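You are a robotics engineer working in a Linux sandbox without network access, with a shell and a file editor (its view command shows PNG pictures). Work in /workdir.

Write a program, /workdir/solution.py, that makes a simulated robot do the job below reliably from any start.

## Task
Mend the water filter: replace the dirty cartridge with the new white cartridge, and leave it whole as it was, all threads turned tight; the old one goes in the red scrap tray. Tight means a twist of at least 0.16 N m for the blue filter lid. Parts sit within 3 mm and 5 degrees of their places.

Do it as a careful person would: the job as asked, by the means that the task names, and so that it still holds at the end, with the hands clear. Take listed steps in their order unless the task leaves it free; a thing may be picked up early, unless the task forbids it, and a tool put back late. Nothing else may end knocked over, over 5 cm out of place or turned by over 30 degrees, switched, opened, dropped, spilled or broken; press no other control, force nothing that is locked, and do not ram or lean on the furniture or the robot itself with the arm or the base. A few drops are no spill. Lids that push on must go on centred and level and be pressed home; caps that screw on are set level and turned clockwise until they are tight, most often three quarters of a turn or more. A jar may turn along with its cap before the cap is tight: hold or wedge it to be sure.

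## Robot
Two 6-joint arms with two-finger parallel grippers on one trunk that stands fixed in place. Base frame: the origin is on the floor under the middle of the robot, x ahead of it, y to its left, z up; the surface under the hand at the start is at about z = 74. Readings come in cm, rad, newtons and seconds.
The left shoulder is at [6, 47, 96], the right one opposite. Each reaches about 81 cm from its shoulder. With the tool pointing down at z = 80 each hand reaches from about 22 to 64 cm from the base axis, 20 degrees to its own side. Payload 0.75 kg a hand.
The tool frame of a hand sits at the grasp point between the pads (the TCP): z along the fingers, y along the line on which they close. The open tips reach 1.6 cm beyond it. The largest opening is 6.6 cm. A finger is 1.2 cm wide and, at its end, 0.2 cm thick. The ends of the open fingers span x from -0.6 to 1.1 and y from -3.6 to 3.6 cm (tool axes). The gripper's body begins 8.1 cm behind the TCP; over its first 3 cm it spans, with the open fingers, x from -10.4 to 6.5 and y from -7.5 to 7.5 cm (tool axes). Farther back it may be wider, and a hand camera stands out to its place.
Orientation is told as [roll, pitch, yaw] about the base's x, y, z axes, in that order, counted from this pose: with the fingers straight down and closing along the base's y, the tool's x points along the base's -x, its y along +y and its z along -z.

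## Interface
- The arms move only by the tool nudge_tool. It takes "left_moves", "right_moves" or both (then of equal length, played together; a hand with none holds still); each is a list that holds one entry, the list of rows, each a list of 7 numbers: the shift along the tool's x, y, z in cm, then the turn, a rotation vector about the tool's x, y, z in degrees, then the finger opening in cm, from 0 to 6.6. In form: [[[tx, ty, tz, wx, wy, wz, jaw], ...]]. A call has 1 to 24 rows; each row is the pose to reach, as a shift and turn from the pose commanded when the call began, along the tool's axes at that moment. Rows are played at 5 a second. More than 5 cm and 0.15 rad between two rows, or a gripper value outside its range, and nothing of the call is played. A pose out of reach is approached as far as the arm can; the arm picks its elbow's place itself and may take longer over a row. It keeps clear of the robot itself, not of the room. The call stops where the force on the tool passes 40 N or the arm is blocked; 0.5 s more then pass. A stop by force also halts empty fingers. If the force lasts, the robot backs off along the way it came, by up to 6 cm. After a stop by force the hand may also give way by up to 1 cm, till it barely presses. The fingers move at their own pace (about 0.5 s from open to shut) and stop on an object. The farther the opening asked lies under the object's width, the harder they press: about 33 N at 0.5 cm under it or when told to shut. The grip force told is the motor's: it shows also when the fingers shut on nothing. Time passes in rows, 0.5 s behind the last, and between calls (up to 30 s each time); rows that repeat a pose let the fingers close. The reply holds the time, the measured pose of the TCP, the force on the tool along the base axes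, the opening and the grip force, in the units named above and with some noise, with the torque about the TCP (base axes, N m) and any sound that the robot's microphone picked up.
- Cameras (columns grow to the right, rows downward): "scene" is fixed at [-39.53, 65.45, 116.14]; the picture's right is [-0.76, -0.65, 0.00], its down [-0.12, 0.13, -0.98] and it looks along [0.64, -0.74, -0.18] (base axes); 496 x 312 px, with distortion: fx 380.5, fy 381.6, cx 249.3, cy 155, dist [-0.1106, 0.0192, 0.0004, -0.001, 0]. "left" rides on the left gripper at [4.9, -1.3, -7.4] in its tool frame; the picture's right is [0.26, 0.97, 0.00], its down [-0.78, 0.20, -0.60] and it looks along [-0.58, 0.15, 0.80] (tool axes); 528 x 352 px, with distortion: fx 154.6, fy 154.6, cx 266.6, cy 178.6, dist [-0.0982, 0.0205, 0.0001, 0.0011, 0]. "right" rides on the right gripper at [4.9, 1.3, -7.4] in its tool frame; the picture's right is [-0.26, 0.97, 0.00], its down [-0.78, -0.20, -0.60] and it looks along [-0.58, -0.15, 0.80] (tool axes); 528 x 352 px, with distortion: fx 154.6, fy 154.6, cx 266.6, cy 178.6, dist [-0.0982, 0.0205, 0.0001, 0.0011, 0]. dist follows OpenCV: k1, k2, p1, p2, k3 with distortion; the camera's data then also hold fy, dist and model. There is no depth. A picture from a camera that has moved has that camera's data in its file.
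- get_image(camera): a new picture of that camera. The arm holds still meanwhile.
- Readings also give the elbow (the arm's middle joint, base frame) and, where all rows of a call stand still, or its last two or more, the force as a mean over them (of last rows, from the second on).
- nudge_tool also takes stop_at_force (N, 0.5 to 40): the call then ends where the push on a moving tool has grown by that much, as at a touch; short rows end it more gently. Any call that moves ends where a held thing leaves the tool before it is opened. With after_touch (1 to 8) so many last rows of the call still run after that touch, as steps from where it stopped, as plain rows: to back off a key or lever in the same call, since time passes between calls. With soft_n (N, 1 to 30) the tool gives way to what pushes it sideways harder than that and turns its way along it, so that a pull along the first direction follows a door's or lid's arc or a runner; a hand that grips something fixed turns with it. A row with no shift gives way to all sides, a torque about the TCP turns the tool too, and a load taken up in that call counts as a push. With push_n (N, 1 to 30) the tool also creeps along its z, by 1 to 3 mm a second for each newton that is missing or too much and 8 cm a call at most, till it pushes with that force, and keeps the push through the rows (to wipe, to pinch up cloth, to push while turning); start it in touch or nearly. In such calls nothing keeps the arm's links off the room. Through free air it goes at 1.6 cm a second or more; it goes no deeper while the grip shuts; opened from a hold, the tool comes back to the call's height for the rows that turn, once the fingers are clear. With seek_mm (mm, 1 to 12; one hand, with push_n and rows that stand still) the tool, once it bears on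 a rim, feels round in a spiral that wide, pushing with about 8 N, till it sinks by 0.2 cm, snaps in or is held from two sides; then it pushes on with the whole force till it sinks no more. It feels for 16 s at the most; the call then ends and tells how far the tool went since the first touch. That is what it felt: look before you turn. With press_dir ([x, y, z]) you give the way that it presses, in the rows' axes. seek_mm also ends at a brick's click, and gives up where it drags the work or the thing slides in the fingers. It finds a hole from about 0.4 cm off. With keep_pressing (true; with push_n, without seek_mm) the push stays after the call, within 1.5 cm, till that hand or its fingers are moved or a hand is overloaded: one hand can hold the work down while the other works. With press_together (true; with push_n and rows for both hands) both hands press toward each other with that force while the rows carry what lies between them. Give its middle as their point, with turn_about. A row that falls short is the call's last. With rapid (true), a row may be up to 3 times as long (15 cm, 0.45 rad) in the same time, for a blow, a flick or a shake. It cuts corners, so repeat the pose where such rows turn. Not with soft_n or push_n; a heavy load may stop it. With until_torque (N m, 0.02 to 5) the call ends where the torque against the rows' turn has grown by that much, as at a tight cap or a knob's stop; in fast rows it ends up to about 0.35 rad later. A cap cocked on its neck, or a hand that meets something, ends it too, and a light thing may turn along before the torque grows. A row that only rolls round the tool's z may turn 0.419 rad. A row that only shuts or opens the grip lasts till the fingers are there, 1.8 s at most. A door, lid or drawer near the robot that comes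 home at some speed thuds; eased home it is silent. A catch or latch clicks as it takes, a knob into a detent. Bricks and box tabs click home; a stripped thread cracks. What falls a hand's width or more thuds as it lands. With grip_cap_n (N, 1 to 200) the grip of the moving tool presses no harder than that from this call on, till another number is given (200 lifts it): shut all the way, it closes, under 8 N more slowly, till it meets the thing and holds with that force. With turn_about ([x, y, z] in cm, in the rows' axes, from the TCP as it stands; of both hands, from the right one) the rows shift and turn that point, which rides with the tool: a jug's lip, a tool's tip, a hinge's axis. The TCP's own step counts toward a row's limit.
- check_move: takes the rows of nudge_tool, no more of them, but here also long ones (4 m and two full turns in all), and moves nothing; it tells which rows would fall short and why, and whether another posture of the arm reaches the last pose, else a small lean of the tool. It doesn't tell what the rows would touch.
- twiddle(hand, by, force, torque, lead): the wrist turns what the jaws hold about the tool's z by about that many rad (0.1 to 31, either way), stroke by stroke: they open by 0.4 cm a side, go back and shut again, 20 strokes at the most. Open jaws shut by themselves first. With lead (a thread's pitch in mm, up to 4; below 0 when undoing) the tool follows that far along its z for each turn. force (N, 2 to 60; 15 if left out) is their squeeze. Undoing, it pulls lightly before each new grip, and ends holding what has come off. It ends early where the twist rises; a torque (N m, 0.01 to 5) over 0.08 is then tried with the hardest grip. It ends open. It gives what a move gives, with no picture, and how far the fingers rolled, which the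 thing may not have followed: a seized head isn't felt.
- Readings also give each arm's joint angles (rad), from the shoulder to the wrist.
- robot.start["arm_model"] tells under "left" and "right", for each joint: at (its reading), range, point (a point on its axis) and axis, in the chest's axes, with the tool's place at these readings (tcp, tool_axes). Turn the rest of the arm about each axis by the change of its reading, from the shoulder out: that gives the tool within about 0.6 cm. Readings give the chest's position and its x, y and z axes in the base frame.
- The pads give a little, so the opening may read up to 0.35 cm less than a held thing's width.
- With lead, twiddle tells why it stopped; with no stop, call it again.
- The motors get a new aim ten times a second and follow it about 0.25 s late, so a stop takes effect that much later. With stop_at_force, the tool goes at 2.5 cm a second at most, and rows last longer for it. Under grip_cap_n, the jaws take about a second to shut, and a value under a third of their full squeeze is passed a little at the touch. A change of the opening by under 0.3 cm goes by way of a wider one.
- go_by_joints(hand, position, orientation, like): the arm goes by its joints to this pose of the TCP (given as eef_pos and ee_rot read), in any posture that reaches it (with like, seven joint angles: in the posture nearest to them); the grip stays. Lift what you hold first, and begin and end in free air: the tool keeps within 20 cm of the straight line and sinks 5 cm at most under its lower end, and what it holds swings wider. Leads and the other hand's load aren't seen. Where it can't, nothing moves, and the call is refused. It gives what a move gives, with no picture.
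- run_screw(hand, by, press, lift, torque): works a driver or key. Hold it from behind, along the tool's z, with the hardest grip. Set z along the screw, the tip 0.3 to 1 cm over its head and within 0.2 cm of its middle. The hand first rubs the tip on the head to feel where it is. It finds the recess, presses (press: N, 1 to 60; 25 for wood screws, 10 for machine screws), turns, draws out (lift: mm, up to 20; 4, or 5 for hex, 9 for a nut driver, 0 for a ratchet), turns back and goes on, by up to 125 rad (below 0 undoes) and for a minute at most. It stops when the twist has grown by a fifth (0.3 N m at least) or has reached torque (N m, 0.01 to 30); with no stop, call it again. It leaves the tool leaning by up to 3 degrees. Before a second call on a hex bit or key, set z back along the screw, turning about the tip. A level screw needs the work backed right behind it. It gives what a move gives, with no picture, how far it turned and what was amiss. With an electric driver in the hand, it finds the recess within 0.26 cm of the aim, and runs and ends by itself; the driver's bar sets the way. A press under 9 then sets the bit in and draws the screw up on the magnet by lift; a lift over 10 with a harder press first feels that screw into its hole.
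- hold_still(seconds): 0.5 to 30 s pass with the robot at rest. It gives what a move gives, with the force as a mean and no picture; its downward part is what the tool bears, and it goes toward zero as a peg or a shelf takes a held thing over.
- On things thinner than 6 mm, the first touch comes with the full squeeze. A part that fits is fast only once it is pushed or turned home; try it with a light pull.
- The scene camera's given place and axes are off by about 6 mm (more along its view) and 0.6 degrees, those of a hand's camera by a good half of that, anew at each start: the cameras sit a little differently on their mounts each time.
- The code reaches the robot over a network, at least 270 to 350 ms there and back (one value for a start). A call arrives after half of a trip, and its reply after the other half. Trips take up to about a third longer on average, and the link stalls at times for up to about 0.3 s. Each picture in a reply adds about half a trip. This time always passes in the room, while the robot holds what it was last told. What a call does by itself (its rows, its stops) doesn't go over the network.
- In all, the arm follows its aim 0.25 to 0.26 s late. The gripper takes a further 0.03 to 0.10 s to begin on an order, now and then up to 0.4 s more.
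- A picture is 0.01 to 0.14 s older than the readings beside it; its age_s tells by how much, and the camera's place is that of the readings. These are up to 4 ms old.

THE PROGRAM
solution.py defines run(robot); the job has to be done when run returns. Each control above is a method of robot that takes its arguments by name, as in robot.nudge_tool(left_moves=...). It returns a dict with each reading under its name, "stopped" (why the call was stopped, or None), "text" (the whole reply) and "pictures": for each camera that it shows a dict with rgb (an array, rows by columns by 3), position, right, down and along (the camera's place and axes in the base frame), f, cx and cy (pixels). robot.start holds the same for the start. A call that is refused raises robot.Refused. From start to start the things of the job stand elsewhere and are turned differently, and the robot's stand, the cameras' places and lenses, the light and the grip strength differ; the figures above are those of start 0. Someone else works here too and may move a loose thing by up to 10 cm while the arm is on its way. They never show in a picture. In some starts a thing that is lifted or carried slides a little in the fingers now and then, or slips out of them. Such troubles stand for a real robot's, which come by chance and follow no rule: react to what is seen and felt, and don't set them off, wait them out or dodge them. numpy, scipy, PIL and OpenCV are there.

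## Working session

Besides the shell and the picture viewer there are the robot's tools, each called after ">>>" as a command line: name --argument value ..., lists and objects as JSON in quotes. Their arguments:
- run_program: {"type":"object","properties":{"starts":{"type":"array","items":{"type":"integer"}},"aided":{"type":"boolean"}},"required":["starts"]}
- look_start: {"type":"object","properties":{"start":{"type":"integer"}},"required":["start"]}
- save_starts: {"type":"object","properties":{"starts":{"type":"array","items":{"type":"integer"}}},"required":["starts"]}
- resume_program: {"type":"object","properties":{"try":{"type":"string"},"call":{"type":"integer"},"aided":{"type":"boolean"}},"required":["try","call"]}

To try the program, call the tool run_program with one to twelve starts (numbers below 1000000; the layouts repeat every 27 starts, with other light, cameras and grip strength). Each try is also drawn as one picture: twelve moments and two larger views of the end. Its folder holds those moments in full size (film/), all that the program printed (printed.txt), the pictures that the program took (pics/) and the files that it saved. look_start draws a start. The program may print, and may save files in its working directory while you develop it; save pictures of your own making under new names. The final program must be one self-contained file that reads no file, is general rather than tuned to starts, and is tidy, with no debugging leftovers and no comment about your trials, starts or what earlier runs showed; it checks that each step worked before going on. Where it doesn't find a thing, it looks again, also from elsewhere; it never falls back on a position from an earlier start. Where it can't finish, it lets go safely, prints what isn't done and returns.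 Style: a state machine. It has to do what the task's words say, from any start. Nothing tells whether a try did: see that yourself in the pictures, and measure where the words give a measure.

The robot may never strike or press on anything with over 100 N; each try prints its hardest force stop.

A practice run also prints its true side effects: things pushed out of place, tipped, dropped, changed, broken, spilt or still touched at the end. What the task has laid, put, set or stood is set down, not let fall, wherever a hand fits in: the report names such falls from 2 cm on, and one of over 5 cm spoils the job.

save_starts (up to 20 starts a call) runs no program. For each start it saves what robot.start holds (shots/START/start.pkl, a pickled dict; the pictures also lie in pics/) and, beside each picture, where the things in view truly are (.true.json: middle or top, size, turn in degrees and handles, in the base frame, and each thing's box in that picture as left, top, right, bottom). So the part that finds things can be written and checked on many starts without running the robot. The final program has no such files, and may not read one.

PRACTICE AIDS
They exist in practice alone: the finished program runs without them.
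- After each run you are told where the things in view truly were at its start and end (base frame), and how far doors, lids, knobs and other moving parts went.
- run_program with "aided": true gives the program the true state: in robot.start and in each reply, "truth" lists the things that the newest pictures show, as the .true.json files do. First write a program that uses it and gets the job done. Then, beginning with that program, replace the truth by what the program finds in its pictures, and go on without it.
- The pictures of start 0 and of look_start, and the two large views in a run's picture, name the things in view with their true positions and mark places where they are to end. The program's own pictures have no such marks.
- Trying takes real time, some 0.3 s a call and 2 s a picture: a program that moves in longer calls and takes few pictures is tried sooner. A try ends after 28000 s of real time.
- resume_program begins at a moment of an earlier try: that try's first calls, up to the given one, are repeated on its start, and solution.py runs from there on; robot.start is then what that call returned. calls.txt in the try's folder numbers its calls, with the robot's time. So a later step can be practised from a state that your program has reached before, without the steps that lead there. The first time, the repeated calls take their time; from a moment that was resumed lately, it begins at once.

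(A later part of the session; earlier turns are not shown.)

>>> run_program --starts '[123,124,125,126,127,128,129,130,131,132,133,134]' --aided false

```text
start 123: the program ran to its end; ended at 760 s after 437 calls; force stops 0; side effects: none; picture: runs/041_start123/film.png
truly, at the start (base frame, cm): water filter housing middle [38.4, -12.1, 80.5], turned -74.0 degrees; white cartridge middle [51.0, 1.6, 80.1], turned -14.0 degrees; blue filter lid middle [38.4, -12.1, 89.7], turned -74.0 degrees; dirty cartridge middle [38.4, -12.1, 83.7], turned -74.0 degrees; scrap tray top [44.0, -32.0, 74.4], turned -90.0 degrees; cap holder middle [35.0, 2.0, 75.1], turned -90.0 degrees; red scrap tray middle [44.0, -32.0, 75.5], turned -90.0 degrees; brown pizza box lid flap middle [45.5, 26.2, 74.1], turned to 0.0 degrees (shut 90.0, open 0.0); leaflet middle [71.9, -39.7, 87.3], turned -89.0 degrees; brown pizza box right lid wing middle [34.2, 37.7, 74.1], turned to 0.0 degrees (shut 90.0, open 0.0); brown pizza box lid middle [45.5, 38.0, 74.1], turned to 0.0 degrees (shut 90.0, open 0.0)
truly, at the end (base frame, cm): water filter housing middle [38.5, -12.0, 80.5], turned -75.0 degrees; white cartridge middle [38.6, -12.0, 83.7], turned -15.0 degrees; blue filter lid middle [38.5, -12.0, 89.7], turned -58.0 degrees; dirty cartridge middle [44.1, -32.2, 80.5], turned -103.0 degrees; scrap tray top [44.0, -32.0, 74.4], turned -90.0 degrees; brown pizza box right lid wing middle [34.2, 37.7, 74.1], turned to 0.0 degrees (shut 90.0, open 0.0); red scrap tray middle [44.0, -32.0, 75.5], turned -90.0 degrees; brown pizza box lid middle [45.5, 38.0, 74.1], turned to 0.0 degrees (shut 90.0, open 0.0); brown pizza box lid flap middle [45.5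, 26.2, 74.1], turned to 0.0 degrees (shut 90.0, open 0.0); brown pizza box back wall middle [45.5, 50.3, 74.1], turned to -0.0 degrees (shut 90.0, open 0.0); brown pizza box left lid wing middle [56.8, 37.7, 74.1], turned to 0.0 degrees (shut 90.0, open 0.0); brown pizza box right side middle [33.2, 63.2, 74.1], turned to 0.0 degrees (shut 90.0, open 0.0); brown pizza box left back ear middle [57.8, 50.4, 74.1], turned to 0.0 degrees (shut 90.0, open 0.0); brown pizza box middle [45.5, 63.2, 74.1], turned 180.0 degrees; leaflet middle [71.9, -39.7, 87.3], turned -89.0 degrees
truly, parts that move: brown pizza box lid flap turns from 90 (shut) to 0 (open) degrees: 0 at the start, 0 to 0 on the way, 0 at the end; brown pizza box right lid wing turns from 90 (shut) to 0 (open) degrees: 0 at the start, 0 to 0 on the way, 0 at the end; brown pizza box lid turns from 90 (shut) to 0 (open) degrees: 0 at the start, 0 to 0 on the way, 0 at the end; brown pizza box left lid wing turns from 90 (shut) to 0 (open) degrees: 0 at the start, 0 to 0 on the way, 0 at the end; brown pizza box back wall turns from 90 (shut) to 0 (open) degrees: -0 at the start, -0 to -0 on the way, -0 at the end; brown pizza box left back ear turns from 90 (shut) to 0 (open) degrees: 0 at the start, 0 to 0 on the way, 0 at the end; brown pizza box right back ear turns from 90 (shut) to 0 (open) degrees: 0 at the start, 0 to 0 on the way, 0 at the end; brown pizza box right side turns from 90 (shut) to 0 (open) degrees: 0 at the start, 0 to 0 on the way, 0 at the end
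survey
unscrew
park_lid
park_cap
scrap_old
  the old cartridge slipped out of the hand
recover
scrap_old
insert_new
refit_cap
set_lid
tighten
  the lid bears a twist of 0.56 N m
put_back
withdraw

start 124: the program ran to its end; ended at 580 s after 345 calls; force stops 0; side effects: none; picture: runs/041_start124/film.png
truly, at the start (base frame, cm): water filter housing middle [43.7, -10.7, 80.5], turned -92.0 degrees; white cartridge middle [49.2, 5.2, 80.1], turned 168.0 degrees; blue filter lid middle [43.7, -10.7, 89.7], turned -92.0 degrees; dirty cartridge middle [43.7, -10.7, 83.7], turned -92.0 degrees; scrap tray top [45.3, -27.7, 74.4], turned 92.0 degrees; cap holder middle [30.0, -3.0, 75.1], turned -90.0 degrees; brown pizza box lid flap middle [40.5, 21.2, 74.1], turned to 0.0 degrees (shut 90.0, open 0.0); brown pizza box right lid wing middle [29.2, 32.7, 74.1], turned to 0.0 degrees (shut 90.0, open 0.0); brown pizza box lid middle [40.5, 33.1, 74.1], turned to 0.0 degrees (shut 90.0, open 0.0); red scrap tray middle [45.3, -27.7, 75.5], turned 92.0 degrees; brown pizza box left lid wing middle [51.8, 32.7, 74.1], turned to 0.0 degrees (shut 90.0, open 0.0)
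truly, at the end (base frame, cm): water filter housing middle [43.9, -10.8, 80.5], turned -90.0 degrees; white cartridge middle [43.8, -10.7, 83.7], turned 148.0 degrees; blue filter lid middle [43.9, -10.8, 89.7], turned -88.0 degrees; dirty cartridge middle [45.4, -27.6, 80.5], turned -110.0 degrees; scrap tray top [45.3, -27.7, 74.4], turned 92.0 degrees; brown pizza box right lid wing middle [29.2, 32.7, 74.1], turned to 0.0 degrees (shut 90.0, open 0.0); brown pizza box lid middle [40.5, 33.1, 74.1], turned to 0.0 degrees (shut 90.0, open 0.0); brown pizza box right back ear middle [28.2, 45.4, 74.1], turned to 0.0 degrees (shut 90.0, open 0.0); brown pizza box back wall middle [40.5, 45.4, 74.1], turned to -0.0 degrees (shut 90.0, open 0.0); red scrap tray middle [45.3, -27.7, 75.5], turned 92.0 degrees; brown pizza box lid flap middle [40.5, 21.2, 74.1], turned to 0.0 degrees (shut 90.0, open 0.0); brown pizza box left lid wing middle [51.8, 32.7, 74.1], turned to 0.0 degrees (shut 90.0, open 0.0); brown pizza box left back ear middle [52.8, 45.4, 74.1], turned to 0.0 degrees (shut 90.0, open 0.0); brown pizza box right side middle [28.2, 58.2, 74.1], turned to 0.0 degrees (shut 90.0, open 0.0); brown pizza box middle [40.5, 58.2, 74.1], turned -180.0 degrees; brown pizza box left side middle [52.8, 58.2, 74.1], turned to 0.0 degrees (shut 90.0, open 0.0)
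truly, parts that move: brown pizza box lid flap turns from 90 (shut) to 0 (open) degrees: 0 at the start, 0 to 0 on the way, 0 at the end; brown pizza box right lid wing turns from 90 (shut) to 0 (open) degrees: 0 at the start, 0 to 0 on the way, 0 at the end; brown pizza box lid turns from 90 (shut) to 0 (open) degrees: 0 at the start, 0 to 0 on the way, 0 at the end; brown pizza box left lid wing turns from 90 (shut) to 0 (open) degrees: 0 at the start, 0 to 0 on the way, 0 at the end; brown pizza box back wall turns from 90 (shut) to 0 (open) degrees: -0 at the start, -0 to -0 on the way, -0 at the end; brown pizza box right back ear turns from 90 (shut) to 0 (open) degrees: 0 at the start, 0 to 0 on the way, 0 at the end; brown pizza box left back ear turns from 90 (shut) to 0 (open) degrees: 0 at the start, 0 to 0 on the way, 0 at the end; brown pizza box right side turns from 90 (shut) to 0 (open) degrees: 0 at the start, 0 to 0 on the way, 0 at the end
survey
unscrew
park_lid
park_cap
scrap_old
insert_new
refit_cap
set_lid
tighten
  the lid bears a twist of 0.42 N m
put_back
withdraw

start 125: the program ran to its end; ended at 736 s after 439 calls; force stops 0; side effects: none; picture: runs/041_start125/film.png
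truly, at the start (base frame, cm): water filter housing middle [48.1, -15.0, 80.5], turned -104.0 degrees; white cartridge middle [56.4, 15.9, 80.1], turned 140.0 degrees; blue filter lid middle [48.1, -15.0, 89.7], turned -104.0 degrees; dirty cartridge middle [48.1, -15.0, 83.7], turned -104.0 degrees; scrap tray top [44.0, -32.0, 74.4], turned -90.0 degrees; cap holder middle [35.0, 2.0, 75.1], turned -90.0 degrees; brown pizza box lid flap middle [45.5, 26.2, 74.1], turned to 0.0 degrees (shut 90.0, open 0.0); red scrap tray middle [44.0, -32.0, 75.5], turned -90.0 degrees
truly, at the end (base frame, cm): water filter housing middle [49.0, -15.3, 80.5], turned 90.0 degrees; white cartridge middle [49.0, -15.3, 83.7], turned 102.0 degrees; yellow centring cap middle [49.0, -15.3, 90.1], turned 89.0 degrees; blue filter lid middle [49.0, -15.3, 89.7], turned -92.0 degrees; dirty cartridge middle [43.8, -32.0, 80.5], turned 75.0 degrees; scrap tray top [44.0, -32.0, 74.4], turned -90.0 degrees; brown pizza box right lid wing middle [34.2, 37.7, 74.1], turned to 0.0 degrees (shut 90.0, open 0.0); red scrap tray middle [44.0, -32.0, 75.5], turned -90.0 degrees; brown pizza box lid middle [45.5, 38.0, 74.1], turned to 0.0 degrees (shut 90.0, open 0.0); brown pizza box lid flap middle [45.5, 26.2, 74.1], turned to 0.0 degrees (shut 90.0, open 0.0); brown pizza box back wall middle [45.5, 50.3, 74.1], turned to -0.0 degrees (shut 90.0, open 0.0); brown pizza box left lid wing middle [56.8, 37.7, 74.1], turned to 0.0 degrees (shut 90.0, open 0.0); brown pizza box middle [45.5, 63.2, 74.1], turned 180.0 degrees; leaflet middle [71.2, -40.4, 87.3], turned -86.0 degrees
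truly, parts that move: brown pizza box lid flap turns from 90 (shut) to 0 (open) degrees: 0 at the start, 0 to 0 on the way, 0 at the end; brown pizza box right lid wing turns from 90 (shut) to 0 (open) degrees: 0 at the start, 0 to 0 on the way, 0 at the end; brown pizza box lid turns from 90 (shut) to 0 (open) degrees: 0 at the start, 0 to 0 on the way, 0 at the end; brown pizza box left lid wing turns from 90 (shut) to 0 (open) degrees: 0 at the start, 0 to 0 on the way, 0 at the end; brown pizza box back wall turns from 90 (shut) to 0 (open) degrees: -0 at the start, -0 to -0 on the way, -0 at the end; brown pizza box left back ear turns from 90 (shut) to 0 (open) degrees: 0 at the start, 0 to 0 on the way, 0 at the end; brown pizza box right back ear turns from 90 (shut) to 0 (open) degrees: 0 at the start, 0 to 0 on the way, 0 at the end; brown pizza box right side turns from 90 (shut) to 0 (open) degrees: 0 at the start, 0 to 0 on the way, 0 at the end
survey
unscrew
park_lid
unscrew
park_lid
park_cap
scrap_old
insert_new
refit_cap
set_lid
tighten
  the lid bears a twist of 0.52 N m
put_back
withdraw

start 126: the program ran to its end; ended at 614 s after 352 calls; force stops 0; side effects: none; picture: runs/041_start126/film.png
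truly, at the start (base frame, cm): water filter housing middle [44.9, -11.6, 80.5], turned -81.0 degrees; white cartridge middle [45.7, 3.2, 80.1], turned -75.0 degrees; blue filter lid middle [44.9, -11.6, 89.7], turned -81.0 degrees; dirty cartridge middle [44.9, -11.6, 83.7], turned -81.0 degrees; scrap tray top [44.0, -32.0, 74.4], turned -90.0 degrees; cap holder middle [35.0, 2.0, 75.1], turned -90.0 degrees; red scrap tray middle [44.0, -32.0, 75.5], turned -90.0 degrees; brown pizza box lid flap middle [45.5, 26.2, 74.1], turned to 0.0 degrees (shut 90.0, open 0.0); leaflet middle [67.6, -38.7, 87.3], turned -97.0 degrees
truly, at the end (base frame, cm): water filter housing middle [45.0, -11.4, 80.5], turned -81.0 degrees; white cartridge middle [45.0, -11.3, 83.7], turned -105.0 degrees; blue filter lid middle [45.0, -11.4, 89.7], turned -81.0 degrees; dirty cartridge middle [43.8, -31.8, 80.5], turned -102.0 degrees; scrap tray top [44.0, -32.0, 74.4], turned -90.0 degrees; brown pizza box right lid wing middle [34.2, 37.7, 74.1], turned to 0.0 degrees (shut 90.0, open 0.0); red scrap tray middle [44.0, -32.0, 75.5], turned -90.0 degrees; brown pizza box lid middle [45.5, 38.0, 74.1], turned to 0.0 degrees (shut 90.0, open 0.0); brown pizza box right back ear middle [33.2, 50.4, 74.1], turned to 0.0 degrees (shut 90.0, open 0.0); brown pizza box back wall middle [45.5, 50.3, 74.1], turned to -0.0 degrees (shut 90.0, open 0.0); brown pizza box lid flap middle [45.5, 26.2, 74.1], turned to 0.0 degrees (shut 90.0, open 0.0); brown pizza box left lid wing middle [56.8, 37.7, 74.1], turned to 0.0 degrees (shut 90.0, open 0.0); leaflet middle [67.6, -38.7, 87.3], turned -97.0 degrees; brown pizza box right side middle [33.2, 63.2, 74.1], turned to 0.0 degrees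 (shut 90.0, open 0.0); brown pizza box left back ear middle [57.8, 50.4, 74.1], turned to 0.0 degrees (shut 90.0, open 0.0); brown pizza box middle [45.5, 63.2, 74.1], turned 180.0 degrees
truly, parts that move: brown pizza box lid flap turns from 90 (shut) to 0 (open) degrees: 0 at the start, 0 to 0 on the way, 0 at the end; brown pizza box right lid wing turns from 90 (shut) to 0 (open) degrees: 0 at the start, 0 to 0 on the way, 0 at the end; brown pizza box lid turns from 90 (shut) to 0 (open) degrees: 0 at the start, 0 to 0 on the way, 0 at the end; brown pizza box left lid wing turns from 90 (shut) to 0 (open) degrees: 0 at the start, 0 to 0 on the way, 0 at the end; brown pizza box back wall turns from 90 (shut) to 0 (open) degrees: -0 at the start, -0 to -0 on the way, -0 at the end; brown pizza box left back ear turns from 90 (shut) to 0 (open) degrees: 0 at the start, 0 to 0 on the way, 0 at the end; brown pizza box right back ear turns from 90 (shut) to 0 (open) degrees: 0 at the start, 0 to 0 on the way, 0 at the end; brown pizza box right side turns from 90 (shut) to 0 (open) degrees: 0 at the start, 0 to 0 on the way, 0 at the end
survey
unscrew
park_lid
park_cap
scrap_old
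insert_new
refit_cap
set_lid
tighten
  the lid bears a twist of 0.48 N m
put_back
withdraw

start 127: the program ran to its end; ended at 601 s after 368 calls; force stops 0; side effects: none; picture: runs/041_start127/film.png
truly, at the start (base frame, cm): water filter housing middle [44.6, -10.7, 80.5], turned -90.0 degrees; white cartridge middle [55.6, 9.0, 80.1], turned -163.0 degrees; blue filter lid middle [44.6, -10.7, 89.7], turned -90.0 degrees; dirty cartridge middle [44.6, -10.7, 83.7], turned -90.0 degrees; scrap tray top [44.0, -32.0, 74.4], turned -90.0 degrees; cap holder middle [35.0, 2.0, 75.1], turned -90.0 degrees; brown pizza box lid flap middle [45.5, 26.2, 74.1], turned to 0.0 degrees (shut 90.0, open 0.0); brown pizza box right lid wing middle [34.2, 37.7, 74.1], turned to 0.0 degrees (shut 90.0, open 0.0); brown pizza box lid middle [45.5, 38.1, 74.1], turned to 0.0 degrees (shut 90.0, open 0.0); red scrap tray middle [44.0, -32.0, 75.5], turned -90.0 degrees
truly, at the end (base frame, cm): water filter housing middle [44.7, -10.6, 80.5], turned -89.0 degrees; white cartridge middle [44.6, -10.6, 83.7], turned 180.0 degrees; yellow centring cap middle [44.6, -10.6, 90.1], turned -89.0 degrees; blue filter lid middle [44.7, -10.6, 89.7], turned -89.0 degrees; dirty cartridge middle [43.8, -31.9, 80.5], turned -112.0 degrees; scrap tray top [44.0, -32.0, 74.4], turned -90.0 degrees; brown pizza box right lid wing middle [34.2, 37.7, 74.1], turned to 0.0 degrees (shut 90.0, open 0.0); red scrap tray middle [44.0, -32.0, 75.5], turned -90.0 degrees; brown pizza box lid middle [45.5, 38.1, 74.1], turned to 0.0 degrees (shut 90.0, open 0.0); brown pizza box right back ear middle [33.2, 50.4, 74.1], turned to 0.0 degrees (shut 90.0, open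 0.0); brown pizza box lid flap middle [45.5, 26.2, 74.1], turned to 0.0 degrees (shut 90.0, open 0.0); brown pizza box back wall middle [45.5, 50.4, 74.1], turned to -0.0 degrees (shut 90.0, open 0.0); leaflet middle [65.6, -40.6, 87.3], turned -87.0 degrees; brown pizza box left lid wing middle [56.8, 37.7, 74.1], turned to 0.0 degrees (shut 90.0, open 0.0); brown pizza box left back ear middle [57.8, 50.4, 74.1], turned to 0.0 degrees (shut 90.0, open 0.0); brown pizza box middle [45.5, 63.2, 74.1], turned -180.0 degrees
truly, parts that move: brown pizza box lid flap turns from 90 (shut) to 0 (open) degrees: 0 at the start, 0 to 0 on the way, 0 at the end; brown pizza box right lid wing turns from 90 (shut) to 0 (open) degrees: 0 at the start, 0 to 0 on the way, 0 at the end; brown pizza box lid turns from 90 (shut) to 0 (open) degrees: 0 at the start, 0 to 0 on the way, 0 at the end; brown pizza box left lid wing turns from 90 (shut) to 0 (open) degrees: 0 at the start, 0 to 0 on the way, 0 at the end; brown pizza box back wall turns from 90 (shut) to 0 (open) degrees: -0 at the start, -0 to -0 on the way, -0 at the end; brown pizza box left back ear turns from 90 (shut) to 0 (open) degrees: 0 at the start, 0 to 0 on the way, 0 at the end; brown pizza box right back ear turns from 90 (shut) to 0 (open) degrees: 0 at the start, 0 to 0 on the way, 0 at the end; brown pizza box right side turns from 90 (shut) to 0 (open) degrees: 0 at the start, 0 to 0 on the way, 0 at the end
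survey
unscrew
park_lid
park_cap
scrap_old
insert_new
refit_cap
set_lid
tighten
  the lid bears a twist of 0.41 N m
put_back
withdraw

start 128: the program ran to its end; ended at 589 s after 357 calls; force stops 0; side effects: none; picture: runs/041_start128/film.png
truly, at the start (base frame, cm): water filter housing middle [49.5, -15.4, 80.5], turned -83.0 degrees; white cartridge middle [38.8, 10.8, 80.1], turned 68.0 degrees; blue filter lid middle [49.5, -15.4, 89.7], turned -83.0 degrees; scrap tray top [44.0, -37.0, 74.4], turned -90.0 degrees; cap holder middle [35.0, -3.0, 75.1], turned -90.0 degrees; brown pizza box lid flap middle [45.5, 21.2, 74.1], turned to 0.0 degrees (shut 90.0, open 0.0); brown pizza box right lid wing middle [34.2, 32.7, 74.1], turned to 0.0 degrees (shut 90.0, open 0.0); red scrap tray middle [44.0, -37.0, 75.5], turned -90.0 degrees
truly, at the end (base frame, cm): water filter housing middle [49.6, -15.2, 80.5], turned -83.0 degrees; white cartridge middle [49.7, -15.2, 83.7], turned 44.0 degrees; blue filter lid middle [49.6, -15.2, 89.7], turned -83.0 degrees; dirty cartridge middle [43.8, -37.0, 80.5], turned -105.0 degrees; scrap tray top [44.0, -37.0, 74.4], turned -90.0 degrees; brown pizza box right lid wing middle [34.2, 32.7, 74.1], turned to 0.0 degrees (shut 90.0, open 0.0); red scrap tray middle [44.0, -37.0, 75.5], turned -90.0 degrees; brown pizza box right back ear middle [33.2, 45.4, 74.1], turned to 0.0 degrees (shut 90.0, open 0.0); brown pizza box lid middle [45.5, 33.0, 74.1], turned to 0.0 degrees (shut 90.0, open 0.0); brown pizza box back wall middle [45.5, 45.3, 74.1], turned to -0.0 degrees (shut 90.0, open 0.0); brown pizza box right side middle [33.2, 58.2, 74.1], turned to 0.0 degrees (shut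 90.0, open 0.0); brown pizza box lid flap middle [45.5, 21.2, 74.1], turned to 0.0 degrees (shut 90.0, open 0.0); brown pizza box middle [45.5, 58.2, 74.1], turned 180.0 degrees; brown pizza box left lid wing middle [56.8, 32.7, 74.1], turned to 0.0 degrees (shut 90.0, open 0.0); brown pizza box left back ear middle [57.8, 45.4, 74.1], turned to 0.0 degrees (shut 90.0, open 0.0); brown pizza box left side middle [57.8, 58.2, 74.1], turned to 0.0 degrees (shut 90.0, open 0.0)
truly, parts that move: brown pizza box lid flap turns from 90 (shut) to 0 (open) degrees: 0 at the start, 0 to 0 on the way, 0 at the end; brown pizza box right lid wing turns from 90 (shut) to 0 (open) degrees: 0 at the start, 0 to 0 on the way, 0 at the end; brown pizza box lid turns from 90 (shut) to 0 (open) degrees: 0 at the start, 0 to 0 on the way, 0 at the end; brown pizza box left lid wing turns from 90 (shut) to 0 (open) degrees: 0 at the start, 0 to 0 on the way, 0 at the end; brown pizza box back wall turns from 90 (shut) to 0 (open) degrees: -0 at the start, -0 to -0 on the way, -0 at the end; brown pizza box right back ear turns from 90 (shut) to 0 (open) degrees: 0 at the start, 0 to 0 on the way, 0 at the end; brown pizza box left back ear turns from 90 (shut) to 0 (open) degrees: 0 at the start, 0 to 0 on the way, 0 at the end; brown pizza box right side turns from 90 (shut) to 0 (open) degrees: 0 at the start, 0 to 0 on the way, 0 at the end
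survey
unscrew
park_lid
park_cap
scrap_old
insert_new
refit_cap
set_lid
tighten
  the lid bears a twist of 0.59 N m
put_back
withdraw

start 129: the program ran to its end; ended at 678 s after 394 calls; force stops 0; side effects: none; picture: runs/041_start129/film.png
truly, at the start (base frame, cm): water filter housing middle [52.2, -11.5, 80.5], turned -118.0 degrees; white cartridge middle [45.5, 3.5, 80.1], turned 14.0 degrees; blue filter lid middle [52.2, -11.5, 89.7], turned -118.0 degrees; dirty cartridge middle [52.2, -11.5, 83.7], turned -118.0 degrees; scrap tray top [44.0, -32.0, 74.4], turned -90.0 degrees; cap holder middle [35.0, 2.0, 75.1], turned -90.0 degrees; red scrap tray middle [44.0, -32.0, 75.5], turned -90.0 degrees; brown pizza box lid flap middle [45.5, 26.2, 74.1], turned to 0.0 degrees (shut 90.0, open 0.0); leaflet middle [74.5, -39.7, 87.3], turned -95.0 degrees
truly, at the end (base frame, cm): water filter housing middle [52.3, -11.1, 80.5], turned -119.0 degrees; white cartridge middle [52.2, -11.2, 83.7], turned -1.0 degrees; blue filter lid middle [52.3, -11.1, 89.7], turned -118.0 degrees; dirty cartridge middle [44.1, -32.3, 80.5], turned -136.0 degrees; scrap tray top [44.0, -32.0, 74.4], turned -90.0 degrees; brown pizza box right lid wing middle [34.2, 37.7, 74.1], turned to 0.0 degrees (shut 90.0, open 0.0); red scrap tray middle [44.0, -32.0, 75.5], turned -90.0 degrees; brown pizza box lid middle [45.5, 38.0, 74.1], turned to 0.0 degrees (shut 90.0, open 0.0); brown pizza box right back ear middle [33.2, 50.4, 74.1], turned to 0.0 degrees (shut 90.0, open 0.0); brown pizza box lid flap middle [45.5, 26.2, 74.1], turned to 0.0 degrees (shut 90.0, open 0.0); brown pizza box back wall middle [45.5, 50.3, 74.1], turned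 to -0.0 degrees (shut 90.0, open 0.0); brown pizza box left lid wing middle [56.8, 37.7, 74.1], turned to 0.0 degrees (shut 90.0, open 0.0); brown pizza box middle [45.5, 63.2, 74.1], turned 180.0 degrees
truly, parts that move: brown pizza box lid flap turns from 90 (shut) to 0 (open) degrees: 0 at the start, 0 to 0 on the way, 0 at the end; brown pizza box right lid wing turns from 90 (shut) to 0 (open) degrees: 0 at the start, 0 to 0 on the way, 0 at the end; brown pizza box lid turns from 90 (shut) to 0 (open) degrees: 0 at the start, 0 to 0 on the way, 0 at the end; brown pizza box left lid wing turns from 90 (shut) to 0 (open) degrees: 0 at the start, 0 to 0 on the way, 0 at the end; brown pizza box back wall turns from 90 (shut) to 0 (open) degrees: -0 at the start, -0 to -0 on the way, -0 at the end; brown pizza box left back ear turns from 90 (shut) to 0 (open) degrees: 0 at the start, 0 to 0 on the way, 0 at the end; brown pizza box right back ear turns from 90 (shut) to 0 (open) degrees: 0 at the start, 0 to 0 on the way, 0 at the end; brown pizza box right side turns from 90 (shut) to 0 (open) degrees: 0 at the start, 0 to 0 on the way, 0 at the end
survey
unscrew
park_lid
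park_cap
scrap_old
insert_new
refit_cap
set_lid
tighten
  the lid bears a twist of 0.42 N m
put_back
withdraw

start 130: the program ran to its end; ended at 591 s after 360 calls; force stops 0; side effects: none; picture: runs/041_start130/film.png
truly, at the start (base frame, cm): water filter housing middle [41.5, -12.1, 80.5], turned -72.0 degrees; white cartridge middle [50.9, 7.1, 80.1], turned -27.0 degrees; blue filter lid middle [41.5, -12.1, 89.7], turned -72.0 degrees; dirty cartridge middle [41.5, -12.1, 83.7], turned -72.0 degrees; scrap tray top [44.0, -32.0, 74.4], turned -90.0 degrees; cap holder middle [35.0, 2.0, 75.1], turned -90.0 degrees; red scrap tray middle [44.0, -32.0, 75.5], turned -90.0 degrees; brown pizza box lid flap middle [45.5, 26.2, 74.1], turned to 0.0 degrees (shut 90.0, open 0.0); brown pizza box right lid wing middle [34.2, 37.7, 74.1], turned to 0.0 degrees (shut 90.0, open 0.0); brown pizza box lid middle [45.5, 38.0, 74.1], turned to 0.0 degrees (shut 90.0, open 0.0); leaflet middle [74.4, -39.6, 87.3], turned -94.0 degrees
truly, at the end (base frame, cm): water filter housing middle [41.9, -12.0, 80.5], turned -71.0 degrees; white cartridge middle [41.9, -12.0, 83.7], turned -29.0 degrees; blue filter lid middle [41.9, -12.0, 89.7], turned -73.0 degrees; dirty cartridge middle [44.0, -32.1, 80.5], turned -94.0 degrees; scrap tray top [44.0, -32.0, 74.4], turned -90.0 degrees; brown pizza box right lid wing middle [34.2, 37.7, 74.1], turned to 0.0 degrees (shut 90.0, open 0.0); red scrap tray middle [44.0, -32.0, 75.5], turned -90.0 degrees; brown pizza box right back ear middle [33.2, 50.4, 74.1], turned to 0.0 degrees (shut 90.0, open 0.0); brown pizza box back wall middle [45.5, 50.3, 74.1], turned to -0.0 degrees (shut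 90.0, open 0.0); brown pizza box lid flap middle [45.5, 26.2, 74.1], turned to 0.0 degrees (shut 90.0, open 0.0); brown pizza box left lid wing middle [56.8, 37.7, 74.1], turned to 0.0 degrees (shut 90.0, open 0.0)
truly, parts that move: brown pizza box lid flap turns from 90 (shut) to 0 (open) degrees: 0 at the start, 0 to 0 on the way, 0 at the end; brown pizza box right lid wing turns from 90 (shut) to 0 (open) degrees: 0 at the start, 0 to 0 on the way, 0 at the end; brown pizza box lid turns from 90 (shut) to 0 (open) degrees: 0 at the start, 0 to 0 on the way, 0 at the end; brown pizza box left lid wing turns from 90 (shut) to 0 (open) degrees: 0 at the start, 0 to 0 on the way, 0 at the end; brown pizza box left back ear turns from 90 (shut) to 0 (open) degrees: 0 at the start, 0 to 0 on the way, 0 at the end; brown pizza box back wall turns from 90 (shut) to 0 (open) degrees: -0 at the start, -0 to -0 on the way, -0 at the end; brown pizza box right back ear turns from 90 (shut) to 0 (open) degrees: 0 at the start, 0 to 0 on the way, 0 at the end; brown pizza box right side turns from 90 (shut) to 0 (open) degrees: 0 at the start, 0 to 0 on the way, 0 at the end
survey
unscrew
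park_lid
park_cap
scrap_old
insert_new
refit_cap
set_lid
tighten
  the lid bears a twist of 0.49 N m
put_back
withdraw

start 131: the program ran to its end; ended at 648 s after 396 calls; force stops 0; side effects: none; picture: runs/041_start131/film.png
truly, at the start (base frame, cm): water filter housing middle [51.6, -13.3, 80.5], turned -104.0 degrees; white cartridge middle [53.6, 1.0, 80.1], turned 40.0 degrees; blue filter lid middle [51.6, -13.3, 89.7], turned -104.0 degrees; dirty cartridge middle [51.6, -13.3, 83.7], turned -104.0 degrees; scrap tray top [44.0, -32.0, 74.4], turned -90.0 degrees; cap holder middle [35.0, 2.0, 75.1], turned -90.0 degrees; red scrap tray middle [44.0, -32.0, 75.5], turned -90.0 degrees; brown pizza box lid flap middle [45.5, 26.2, 74.1], turned to 0.0 degrees (shut 90.0, open 0.0)
truly, at the end (base frame, cm): water filter housing middle [51.2, -13.0, 80.5], turned -107.0 degrees; white cartridge middle [51.3, -12.9, 83.7], turned 10.0 degrees; blue filter lid middle [51.2, -13.0, 89.7], turned -106.0 degrees; dirty cartridge middle [43.9, -31.9, 80.5], turned -119.0 degrees; scrap tray top [44.0, -32.0, 74.4], turned -90.0 degrees; brown pizza box right lid wing middle [34.2, 37.7, 74.1], turned to 0.0 degrees (shut 90.0, open 0.0); red scrap tray middle [44.0, -32.0, 75.5], turned -90.0 degrees; brown pizza box lid middle [45.5, 38.0, 74.1], turned to 0.0 degrees (shut 90.0, open 0.0); brown pizza box back wall middle [45.5, 50.3, 74.1], turned to -0.0 degrees (shut 90.0, open 0.0); brown pizza box lid flap middle [45.5, 26.2, 74.1], turned to 0.0 degrees (shut 90.0, open 0.0); brown pizza box left lid wing middle [56.8, 37.7, 74.1], turned to 0.0 degrees (shut 90.0, open 0.0); brown pizza box right side middle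 [33.2, 63.2, 74.1], turned to 0.0 degrees (shut 90.0, open 0.0); brown pizza box left back ear middle [57.8, 50.4, 74.1], turned to 0.0 degrees (shut 90.0, open 0.0); brown pizza box middle [45.5, 63.2, 74.1], turned 180.0 degrees
truly, parts that move: brown pizza box lid flap turns from 90 (shut) to 0 (open) degrees: 0 at the start, 0 to 0 on the way, 0 at the end; brown pizza box right lid wing turns from 90 (shut) to 0 (open) degrees: 0 at the start, 0 to 0 on the way, 0 at the end; brown pizza box lid turns from 90 (shut) to 0 (open) degrees: 0 at the start, 0 to 0 on the way, 0 at the end; brown pizza box left lid wing turns from 90 (shut) to 0 (open) degrees: 0 at the start, 0 to 0 on the way, 0 at the end; brown pizza box back wall turns from 90 (shut) to 0 (open) degrees: -0 at the start, -0 to -0 on the way, -0 at the end; brown pizza box left back ear turns from 90 (shut) to 0 (open) degrees: 0 at the start, 0 to 0 on the way, 0 at the end; brown pizza box right back ear turns from 90 (shut) to 0 (open) degrees: 0 at the start, 0 to 0 on the way, 0 at the end; brown pizza box right side turns from 90 (shut) to 0 (open) degrees: 0 at the start, 0 to 0 on the way, 0 at the end
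survey
unscrew
park_lid
park_cap
scrap_old
insert_new
refit_cap
set_lid
tighten
  the lid bears a twist of 0.44 N m
put_back
withdraw

start 132: the program ran to its end; ended at 615 s after 370 calls; force stops 0; side effects: none; picture: runs/041_start132/film.png
truly, at the start (base frame, cm): water filter housing middle [40.5, -12.8, 80.5], turned -74.0 degrees; white cartridge middle [40.2, 10.6, 80.1], turned -41.0 degrees; blue filter lid middle [40.5, -12.8, 89.7], turned -74.0 degrees; dirty cartridge middle [40.5, -12.8, 83.7], turned -74.0 degrees; scrap tray top [39.0, -32.0, 74.4], turned -90.0 degrees; cap holder middle [30.0, 2.0, 75.1], turned -90.0 degrees; brown pizza box lid flap middle [40.5, 26.2, 74.1], turned to 0.0 degrees (shut 90.0, open 0.0); red scrap tray middle [39.0, -32.0, 75.5], turned -90.0 degrees
truly, at the end (base frame, cm): water filter housing middle [40.7, -12.6, 80.5], turned -70.0 degrees; white cartridge middle [40.7, -12.6, 83.7], turned -57.0 degrees; blue filter lid middle [40.7, -12.6, 89.7], turned -70.0 degrees; dirty cartridge middle [39.3, -32.1, 80.5], turned -69.0 degrees; red scrap tray middle [39.0, -32.0, 75.5], turned -90.0 degrees; brown pizza box right lid wing middle [29.2, 37.7, 74.1], turned to 0.0 degrees (shut 90.0, open 0.0); brown pizza box lid middle [40.5, 38.1, 74.1], turned to 0.0 degrees (shut 90.0, open 0.0); brown pizza box lid flap middle [40.5, 26.2, 74.1], turned to 0.0 degrees (shut 90.0, open 0.0); brown pizza box back wall middle [40.5, 50.4, 74.1], turned to -0.0 degrees (shut 90.0, open 0.0); leaflet middle [62.2, -40.2, 87.3], turned -86.0 degrees; brown pizza box left lid wing middle [51.8, 37.7, 74.1], turned to 0.0 degrees (shut 90.0, open 0.0); brown pizza box left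 back ear middle [52.8, 50.4, 74.1], turned to 0.0 degrees (shut 90.0, open 0.0); brown pizza box middle [40.5, 63.2, 74.1], turned -180.0 degrees; brown pizza box left side middle [52.8, 63.2, 74.1], turned to 0.0 degrees (shut 90.0, open 0.0)
truly, parts that move: brown pizza box lid flap turns from 90 (shut) to 0 (open) degrees: 0 at the start, 0 to 0 on the way, 0 at the end; brown pizza box lid turns from 90 (shut) to 0 (open) degrees: 0 at the start, 0 to 0 on the way, 0 at the end; brown pizza box right lid wing turns from 90 (shut) to 0 (open) degrees: 0 at the start, 0 to 0 on the way, 0 at the end; brown pizza box left lid wing turns from 90 (shut) to 0 (open) degrees: 0 at the start, 0 to 0 on the way, 0 at the end; brown pizza box back wall turns from 90 (shut) to 0 (open) degrees: -0 at the start, -0 to -0 on the way, -0 at the end; brown pizza box left back ear turns from 90 (shut) to 0 (open) degrees: 0 at the start, 0 to 0 on the way, 0 at the end; brown pizza box right back ear turns from 90 (shut) to 0 (open) degrees: 0 at the start, 0 to 0 on the way, 0 at the end; brown pizza box left side turns from 90 (shut) to 0 (open) degrees: 0 at the start, 0 to 0 on the way, 0 at the end
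survey
unscrew
park_lid
park_cap
scrap_old
insert_new
refit_cap
set_lid
tighten
  the lid bears a twist of 0.37 N m
put_back
withdraw

start 133: the program ran to its end; ended at 686 s after 406 calls; force stops 0; side effects: none; picture: runs/041_start133/film.png
truly, at the start (base frame, cm): water filter housing middle [49.1, -13.1, 80.5], turned -121.0 degrees; white cartridge middle [55.9, 2.7, 80.1], turned 80.0 degrees; blue filter lid middle [49.1, -13.1, 89.7], turned -121.0 degrees; dirty cartridge middle [49.1, -13.1, 83.7], turned -121.0 degrees; scrap tray top [44.0, -32.0, 74.4], turned -90.0 degrees; cap holder middle [35.0, 2.0, 75.1], turned -90.0 degrees; brown pizza box lid flap middle [45.5, 26.2, 74.1], turned to 0.0 degrees (shut 90.0, open 0.0); red scrap tray middle [44.0, -32.0, 75.5], turned -90.0 degrees
truly, at the end (base frame, cm): water filter housing middle [49.2, -12.7, 80.5], turned -124.0 degrees; white cartridge middle [49.2, -12.8, 83.7], turned 71.0 degrees; blue filter lid middle [49.2, -12.7, 89.7], turned -120.0 degrees; dirty cartridge middle [44.1, -32.0, 80.5], turned -138.0 degrees; scrap tray top [44.0, -32.0, 74.4], turned -90.0 degrees; brown pizza box right lid wing middle [34.2, 37.7, 74.1], turned to 0.0 degrees (shut 90.0, open 0.0); red scrap tray middle [44.0, -32.0, 75.5], turned -90.0 degrees; brown pizza box lid middle [45.5, 38.0, 74.1], turned to 0.0 degrees (shut 90.0, open 0.0); brown pizza box right back ear middle [33.2, 50.4, 74.1], turned to 0.0 degrees (shut 90.0, open 0.0); brown pizza box back wall middle [45.5, 50.3, 74.1], turned to -0.0 degrees (shut 90.0, open 0.0); brown pizza box lid flap middle [45.5, 26.2, 74.1], turned to 0.0 degrees (shut 90.0, open 0.0); brown pizza box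 left lid wing middle [56.8, 37.7, 74.1], turned to 0.0 degrees (shut 90.0, open 0.0); brown pizza box right side middle [33.2, 63.2, 74.1], turned to 0.0 degrees (shut 90.0, open 0.0); brown pizza box left back ear middle [57.8, 50.4, 74.1], turned to 0.0 degrees (shut 90.0, open 0.0); brown pizza box middle [45.5, 63.2, 74.1], turned 180.0 degrees; leaflet middle [73.5, -39.0, 87.3], turned -91.0 degrees
truly, parts that move: brown pizza box lid flap turns from 90 (shut) to 0 (open) degrees: 0 at the start, 0 to 0 on the way, 0 at the end; brown pizza box right lid wing turns from 90 (shut) to 0 (open) degrees: 0 at the start, 0 to 0 on the way, 0 at the end; brown pizza box lid turns from 90 (shut) to 0 (open) degrees: 0 at the start, 0 to 0 on the way, 0 at the end; brown pizza box left lid wing turns from 90 (shut) to 0 (open) degrees: 0 at the start, 0 to 0 on the way, 0 at the end; brown pizza box back wall turns from 90 (shut) to 0 (open) degrees: -0 at the start, -0 to -0 on the way, -0 at the end; brown pizza box left back ear turns from 90 (shut) to 0 (open) degrees: 0 at the start, 0 to 0 on the way, 0 at the end; brown pizza box right back ear turns from 90 (shut) to 0 (open) degrees: 0 at the start, 0 to 0 on the way, 0 at the end; brown pizza box right side turns from 90 (shut) to 0 (open) degrees: 0 at the start, 0 to 0 on the way, 0 at the end
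survey
unscrew
park_lid
park_cap
scrap_old
insert_new
refit_cap
set_lid
tighten
  the lid bears a twist of 0.52 N m
put_back
withdraw

start 134: the program ran to its end; ended at 598 s after 366 calls; force stops 0; side effects: none; picture: runs/041_start134/film.png
truly, at the start (base frame, cm): water filter housing middle [45.3, -16.9, 80.5], turned -91.0 degrees; white cartridge middle [43.2, 9.2, 80.1], turned 96.0 degrees; blue filter lid middle [45.3, -16.9, 89.7], turned -91.0 degrees; dirty cartridge middle [45.3, -16.9, 83.7], turned -91.0 degrees; scrap tray top [39.0, -37.0, 74.4], turned -90.0 degrees; cap holder middle [30.0, -3.0, 75.1], turned -90.0 degrees; red scrap tray middle [39.0, -37.0, 75.5], turned -90.0 degrees; leaflet middle [67.0, -43.9, 87.3], turned -92.0 degrees; brown pizza box lid flap middle [40.5, 21.2, 74.1], turned to 0.0 degrees (shut 90.0, open 0.0); brown pizza box right lid wing middle [29.2, 32.7, 74.1], turned to 0.0 degrees (shut 90.0, open 0.0)
truly, at the end (base frame, cm): water filter housing middle [45.5, -16.8, 80.5], turned -90.0 degrees; white cartridge middle [45.5, -16.9, 83.7], turned 77.0 degrees; blue filter lid middle [45.5, -16.8, 89.7], turned -89.0 degrees; dirty cartridge middle [38.9, -36.9, 80.5], turned -111.0 degrees; scrap tray top [39.0, -37.0, 74.4], turned -90.0 degrees; red scrap tray middle [39.0, -37.0, 75.5], turned -90.0 degrees; brown pizza box right lid wing middle [29.2, 32.7, 74.1], turned to 0.0 degrees (shut 90.0, open 0.0); brown pizza box lid middle [40.5, 33.0, 74.1], turned to 0.0 degrees (shut 90.0, open 0.0); brown pizza box back wall middle [40.5, 45.3, 74.1], turned to -0.0 degrees (shut 90.0, open 0.0); brown pizza box lid flap middle [40.5, 21.2, 74.1], turned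 to 0.0 degrees (shut 90.0, open 0.0); brown pizza box left lid wing middle [51.8, 32.7, 74.1], turned to 0.0 degrees (shut 90.0, open 0.0); brown pizza box middle [40.5, 58.2, 74.1], turned 180.0 degrees; leaflet middle [67.0, -43.9, 87.3], turned -92.0 degrees; brown pizza box left side middle [52.8, 58.2, 74.1], turned to 0.0 degrees (shut 90.0, open 0.0)
truly, parts that move: brown pizza box lid flap turns from 90 (shut) to 0 (open) degrees: 0 at the start, 0 to 0 on the way, 0 at the end; brown pizza box right lid wing turns from 90 (shut) to 0 (open) degrees: 0 at the start, 0 to 0 on the way, 0 at the end; brown pizza box lid turns from 90 (shut) to 0 (open) degrees: 0 at the start, 0 to 0 on the way, 0 at the end; brown pizza box left lid wing turns from 90 (shut) to 0 (open) degrees: 0 at the start, 0 to 0 on the way, 0 at the end; brown pizza box back wall turns from 90 (shut) to 0 (open) degrees: -0 at the start, -0 to -0 on the way, -0 at the end; brown pizza box right back ear turns from 90 (shut) to 0 (open) degrees: 0 at the start, 0 to 0 on the way, 0 at the end; brown pizza box left back ear turns from 90 (shut) to 0 (open) degrees: 0 at the start, 0 to 0 on the way, 0 at the end; brown pizza box right side turns from 90 (shut) to 0 (open) degrees: 0 at the start, 0 to 0 on the way, 0 at the end
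survey
unscrew
park_lid
park_cap
scrap_old
insert_new
refit_cap
set_lid
tighten
  the lid bears a twist of 0.55 N m
put_back
withdraw
```

```bash
cd /workdir; ls; ls runs | tail -20; cat runs/041_start125/printed.txt; ls runs/041_start125 runs/041_start125/pics | head -100; cat runs/041_start125/calls.txt | wc -l
```

```text
dev
old
pics
runs
shots
solution.py
src
start0
view
039_start116
039_start117
039_start118
039_start119
039_start120
039_start121
039_start122
040_start117
041_start123
041_start124
041_start125
041_start126
041_start127
041_start128
041_start129
041_start130
041_start131
041_start132
041_start133
041_start134
survey
unscrew
park_lid
unscrew
park_lid
park_cap
scrap_old
insert_new
refit_cap
set_lid
tighten
  the lid bears a twist of 0.52 N m
put_back
withdraw
runs/041_start125:
calls.txt
film
film.png
pics
printed.txt
solution.py

runs/041_start125/pics:
000_left.json
000_left.png
000_right.json
000_right.png
000_scene.json
000_scene.png
001_left.json
001_left.png
003_left.json
003_left.png
006_left.json
006_left.png
010_left.json
010_left.png
013_left.json
013_left.png
016_right.json
016_right.png
019_right.json
019_right.png
021_right.json
021_right.png
024_right.json
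024_right.png
026_right.json
026_right.png
029_right.json
029_right.png
031_right.json
031_right.png
034_right.json
034_right.png
040_right.json
040_right.png
041_right.json
041_right.png
045_right.json
045_right.png
048_right.json
048_right.png
059_right.json
059_right.png
069_right.json
069_right.png
080_right.json
080_right.png
091_right.json
091_right.png
101_right.json
101_right.png
110_right.json
110_right.png
120_right.json
120_right.png
121_right.json
121_right.png
137_right.json
137_right.png
138_right.json
138_right.png
141_right.json
141_right.png
144_right.json
144_right.png
155_right.json
155_right.png
167_right.json
167_right.png
168_right.json
168_right.png
170_right.json
170_right.png
173_right.json
173_right.png
182_right.json
182_right.png
185_right.json
185_right.png
197_right.json
197_right.png
201_right.json
201_right.png
204_right.json
204_right.png
217_right.json
217_right.png
221_right.json
221_right.png
229_right.json
229_right.png
231_right.json
439
```

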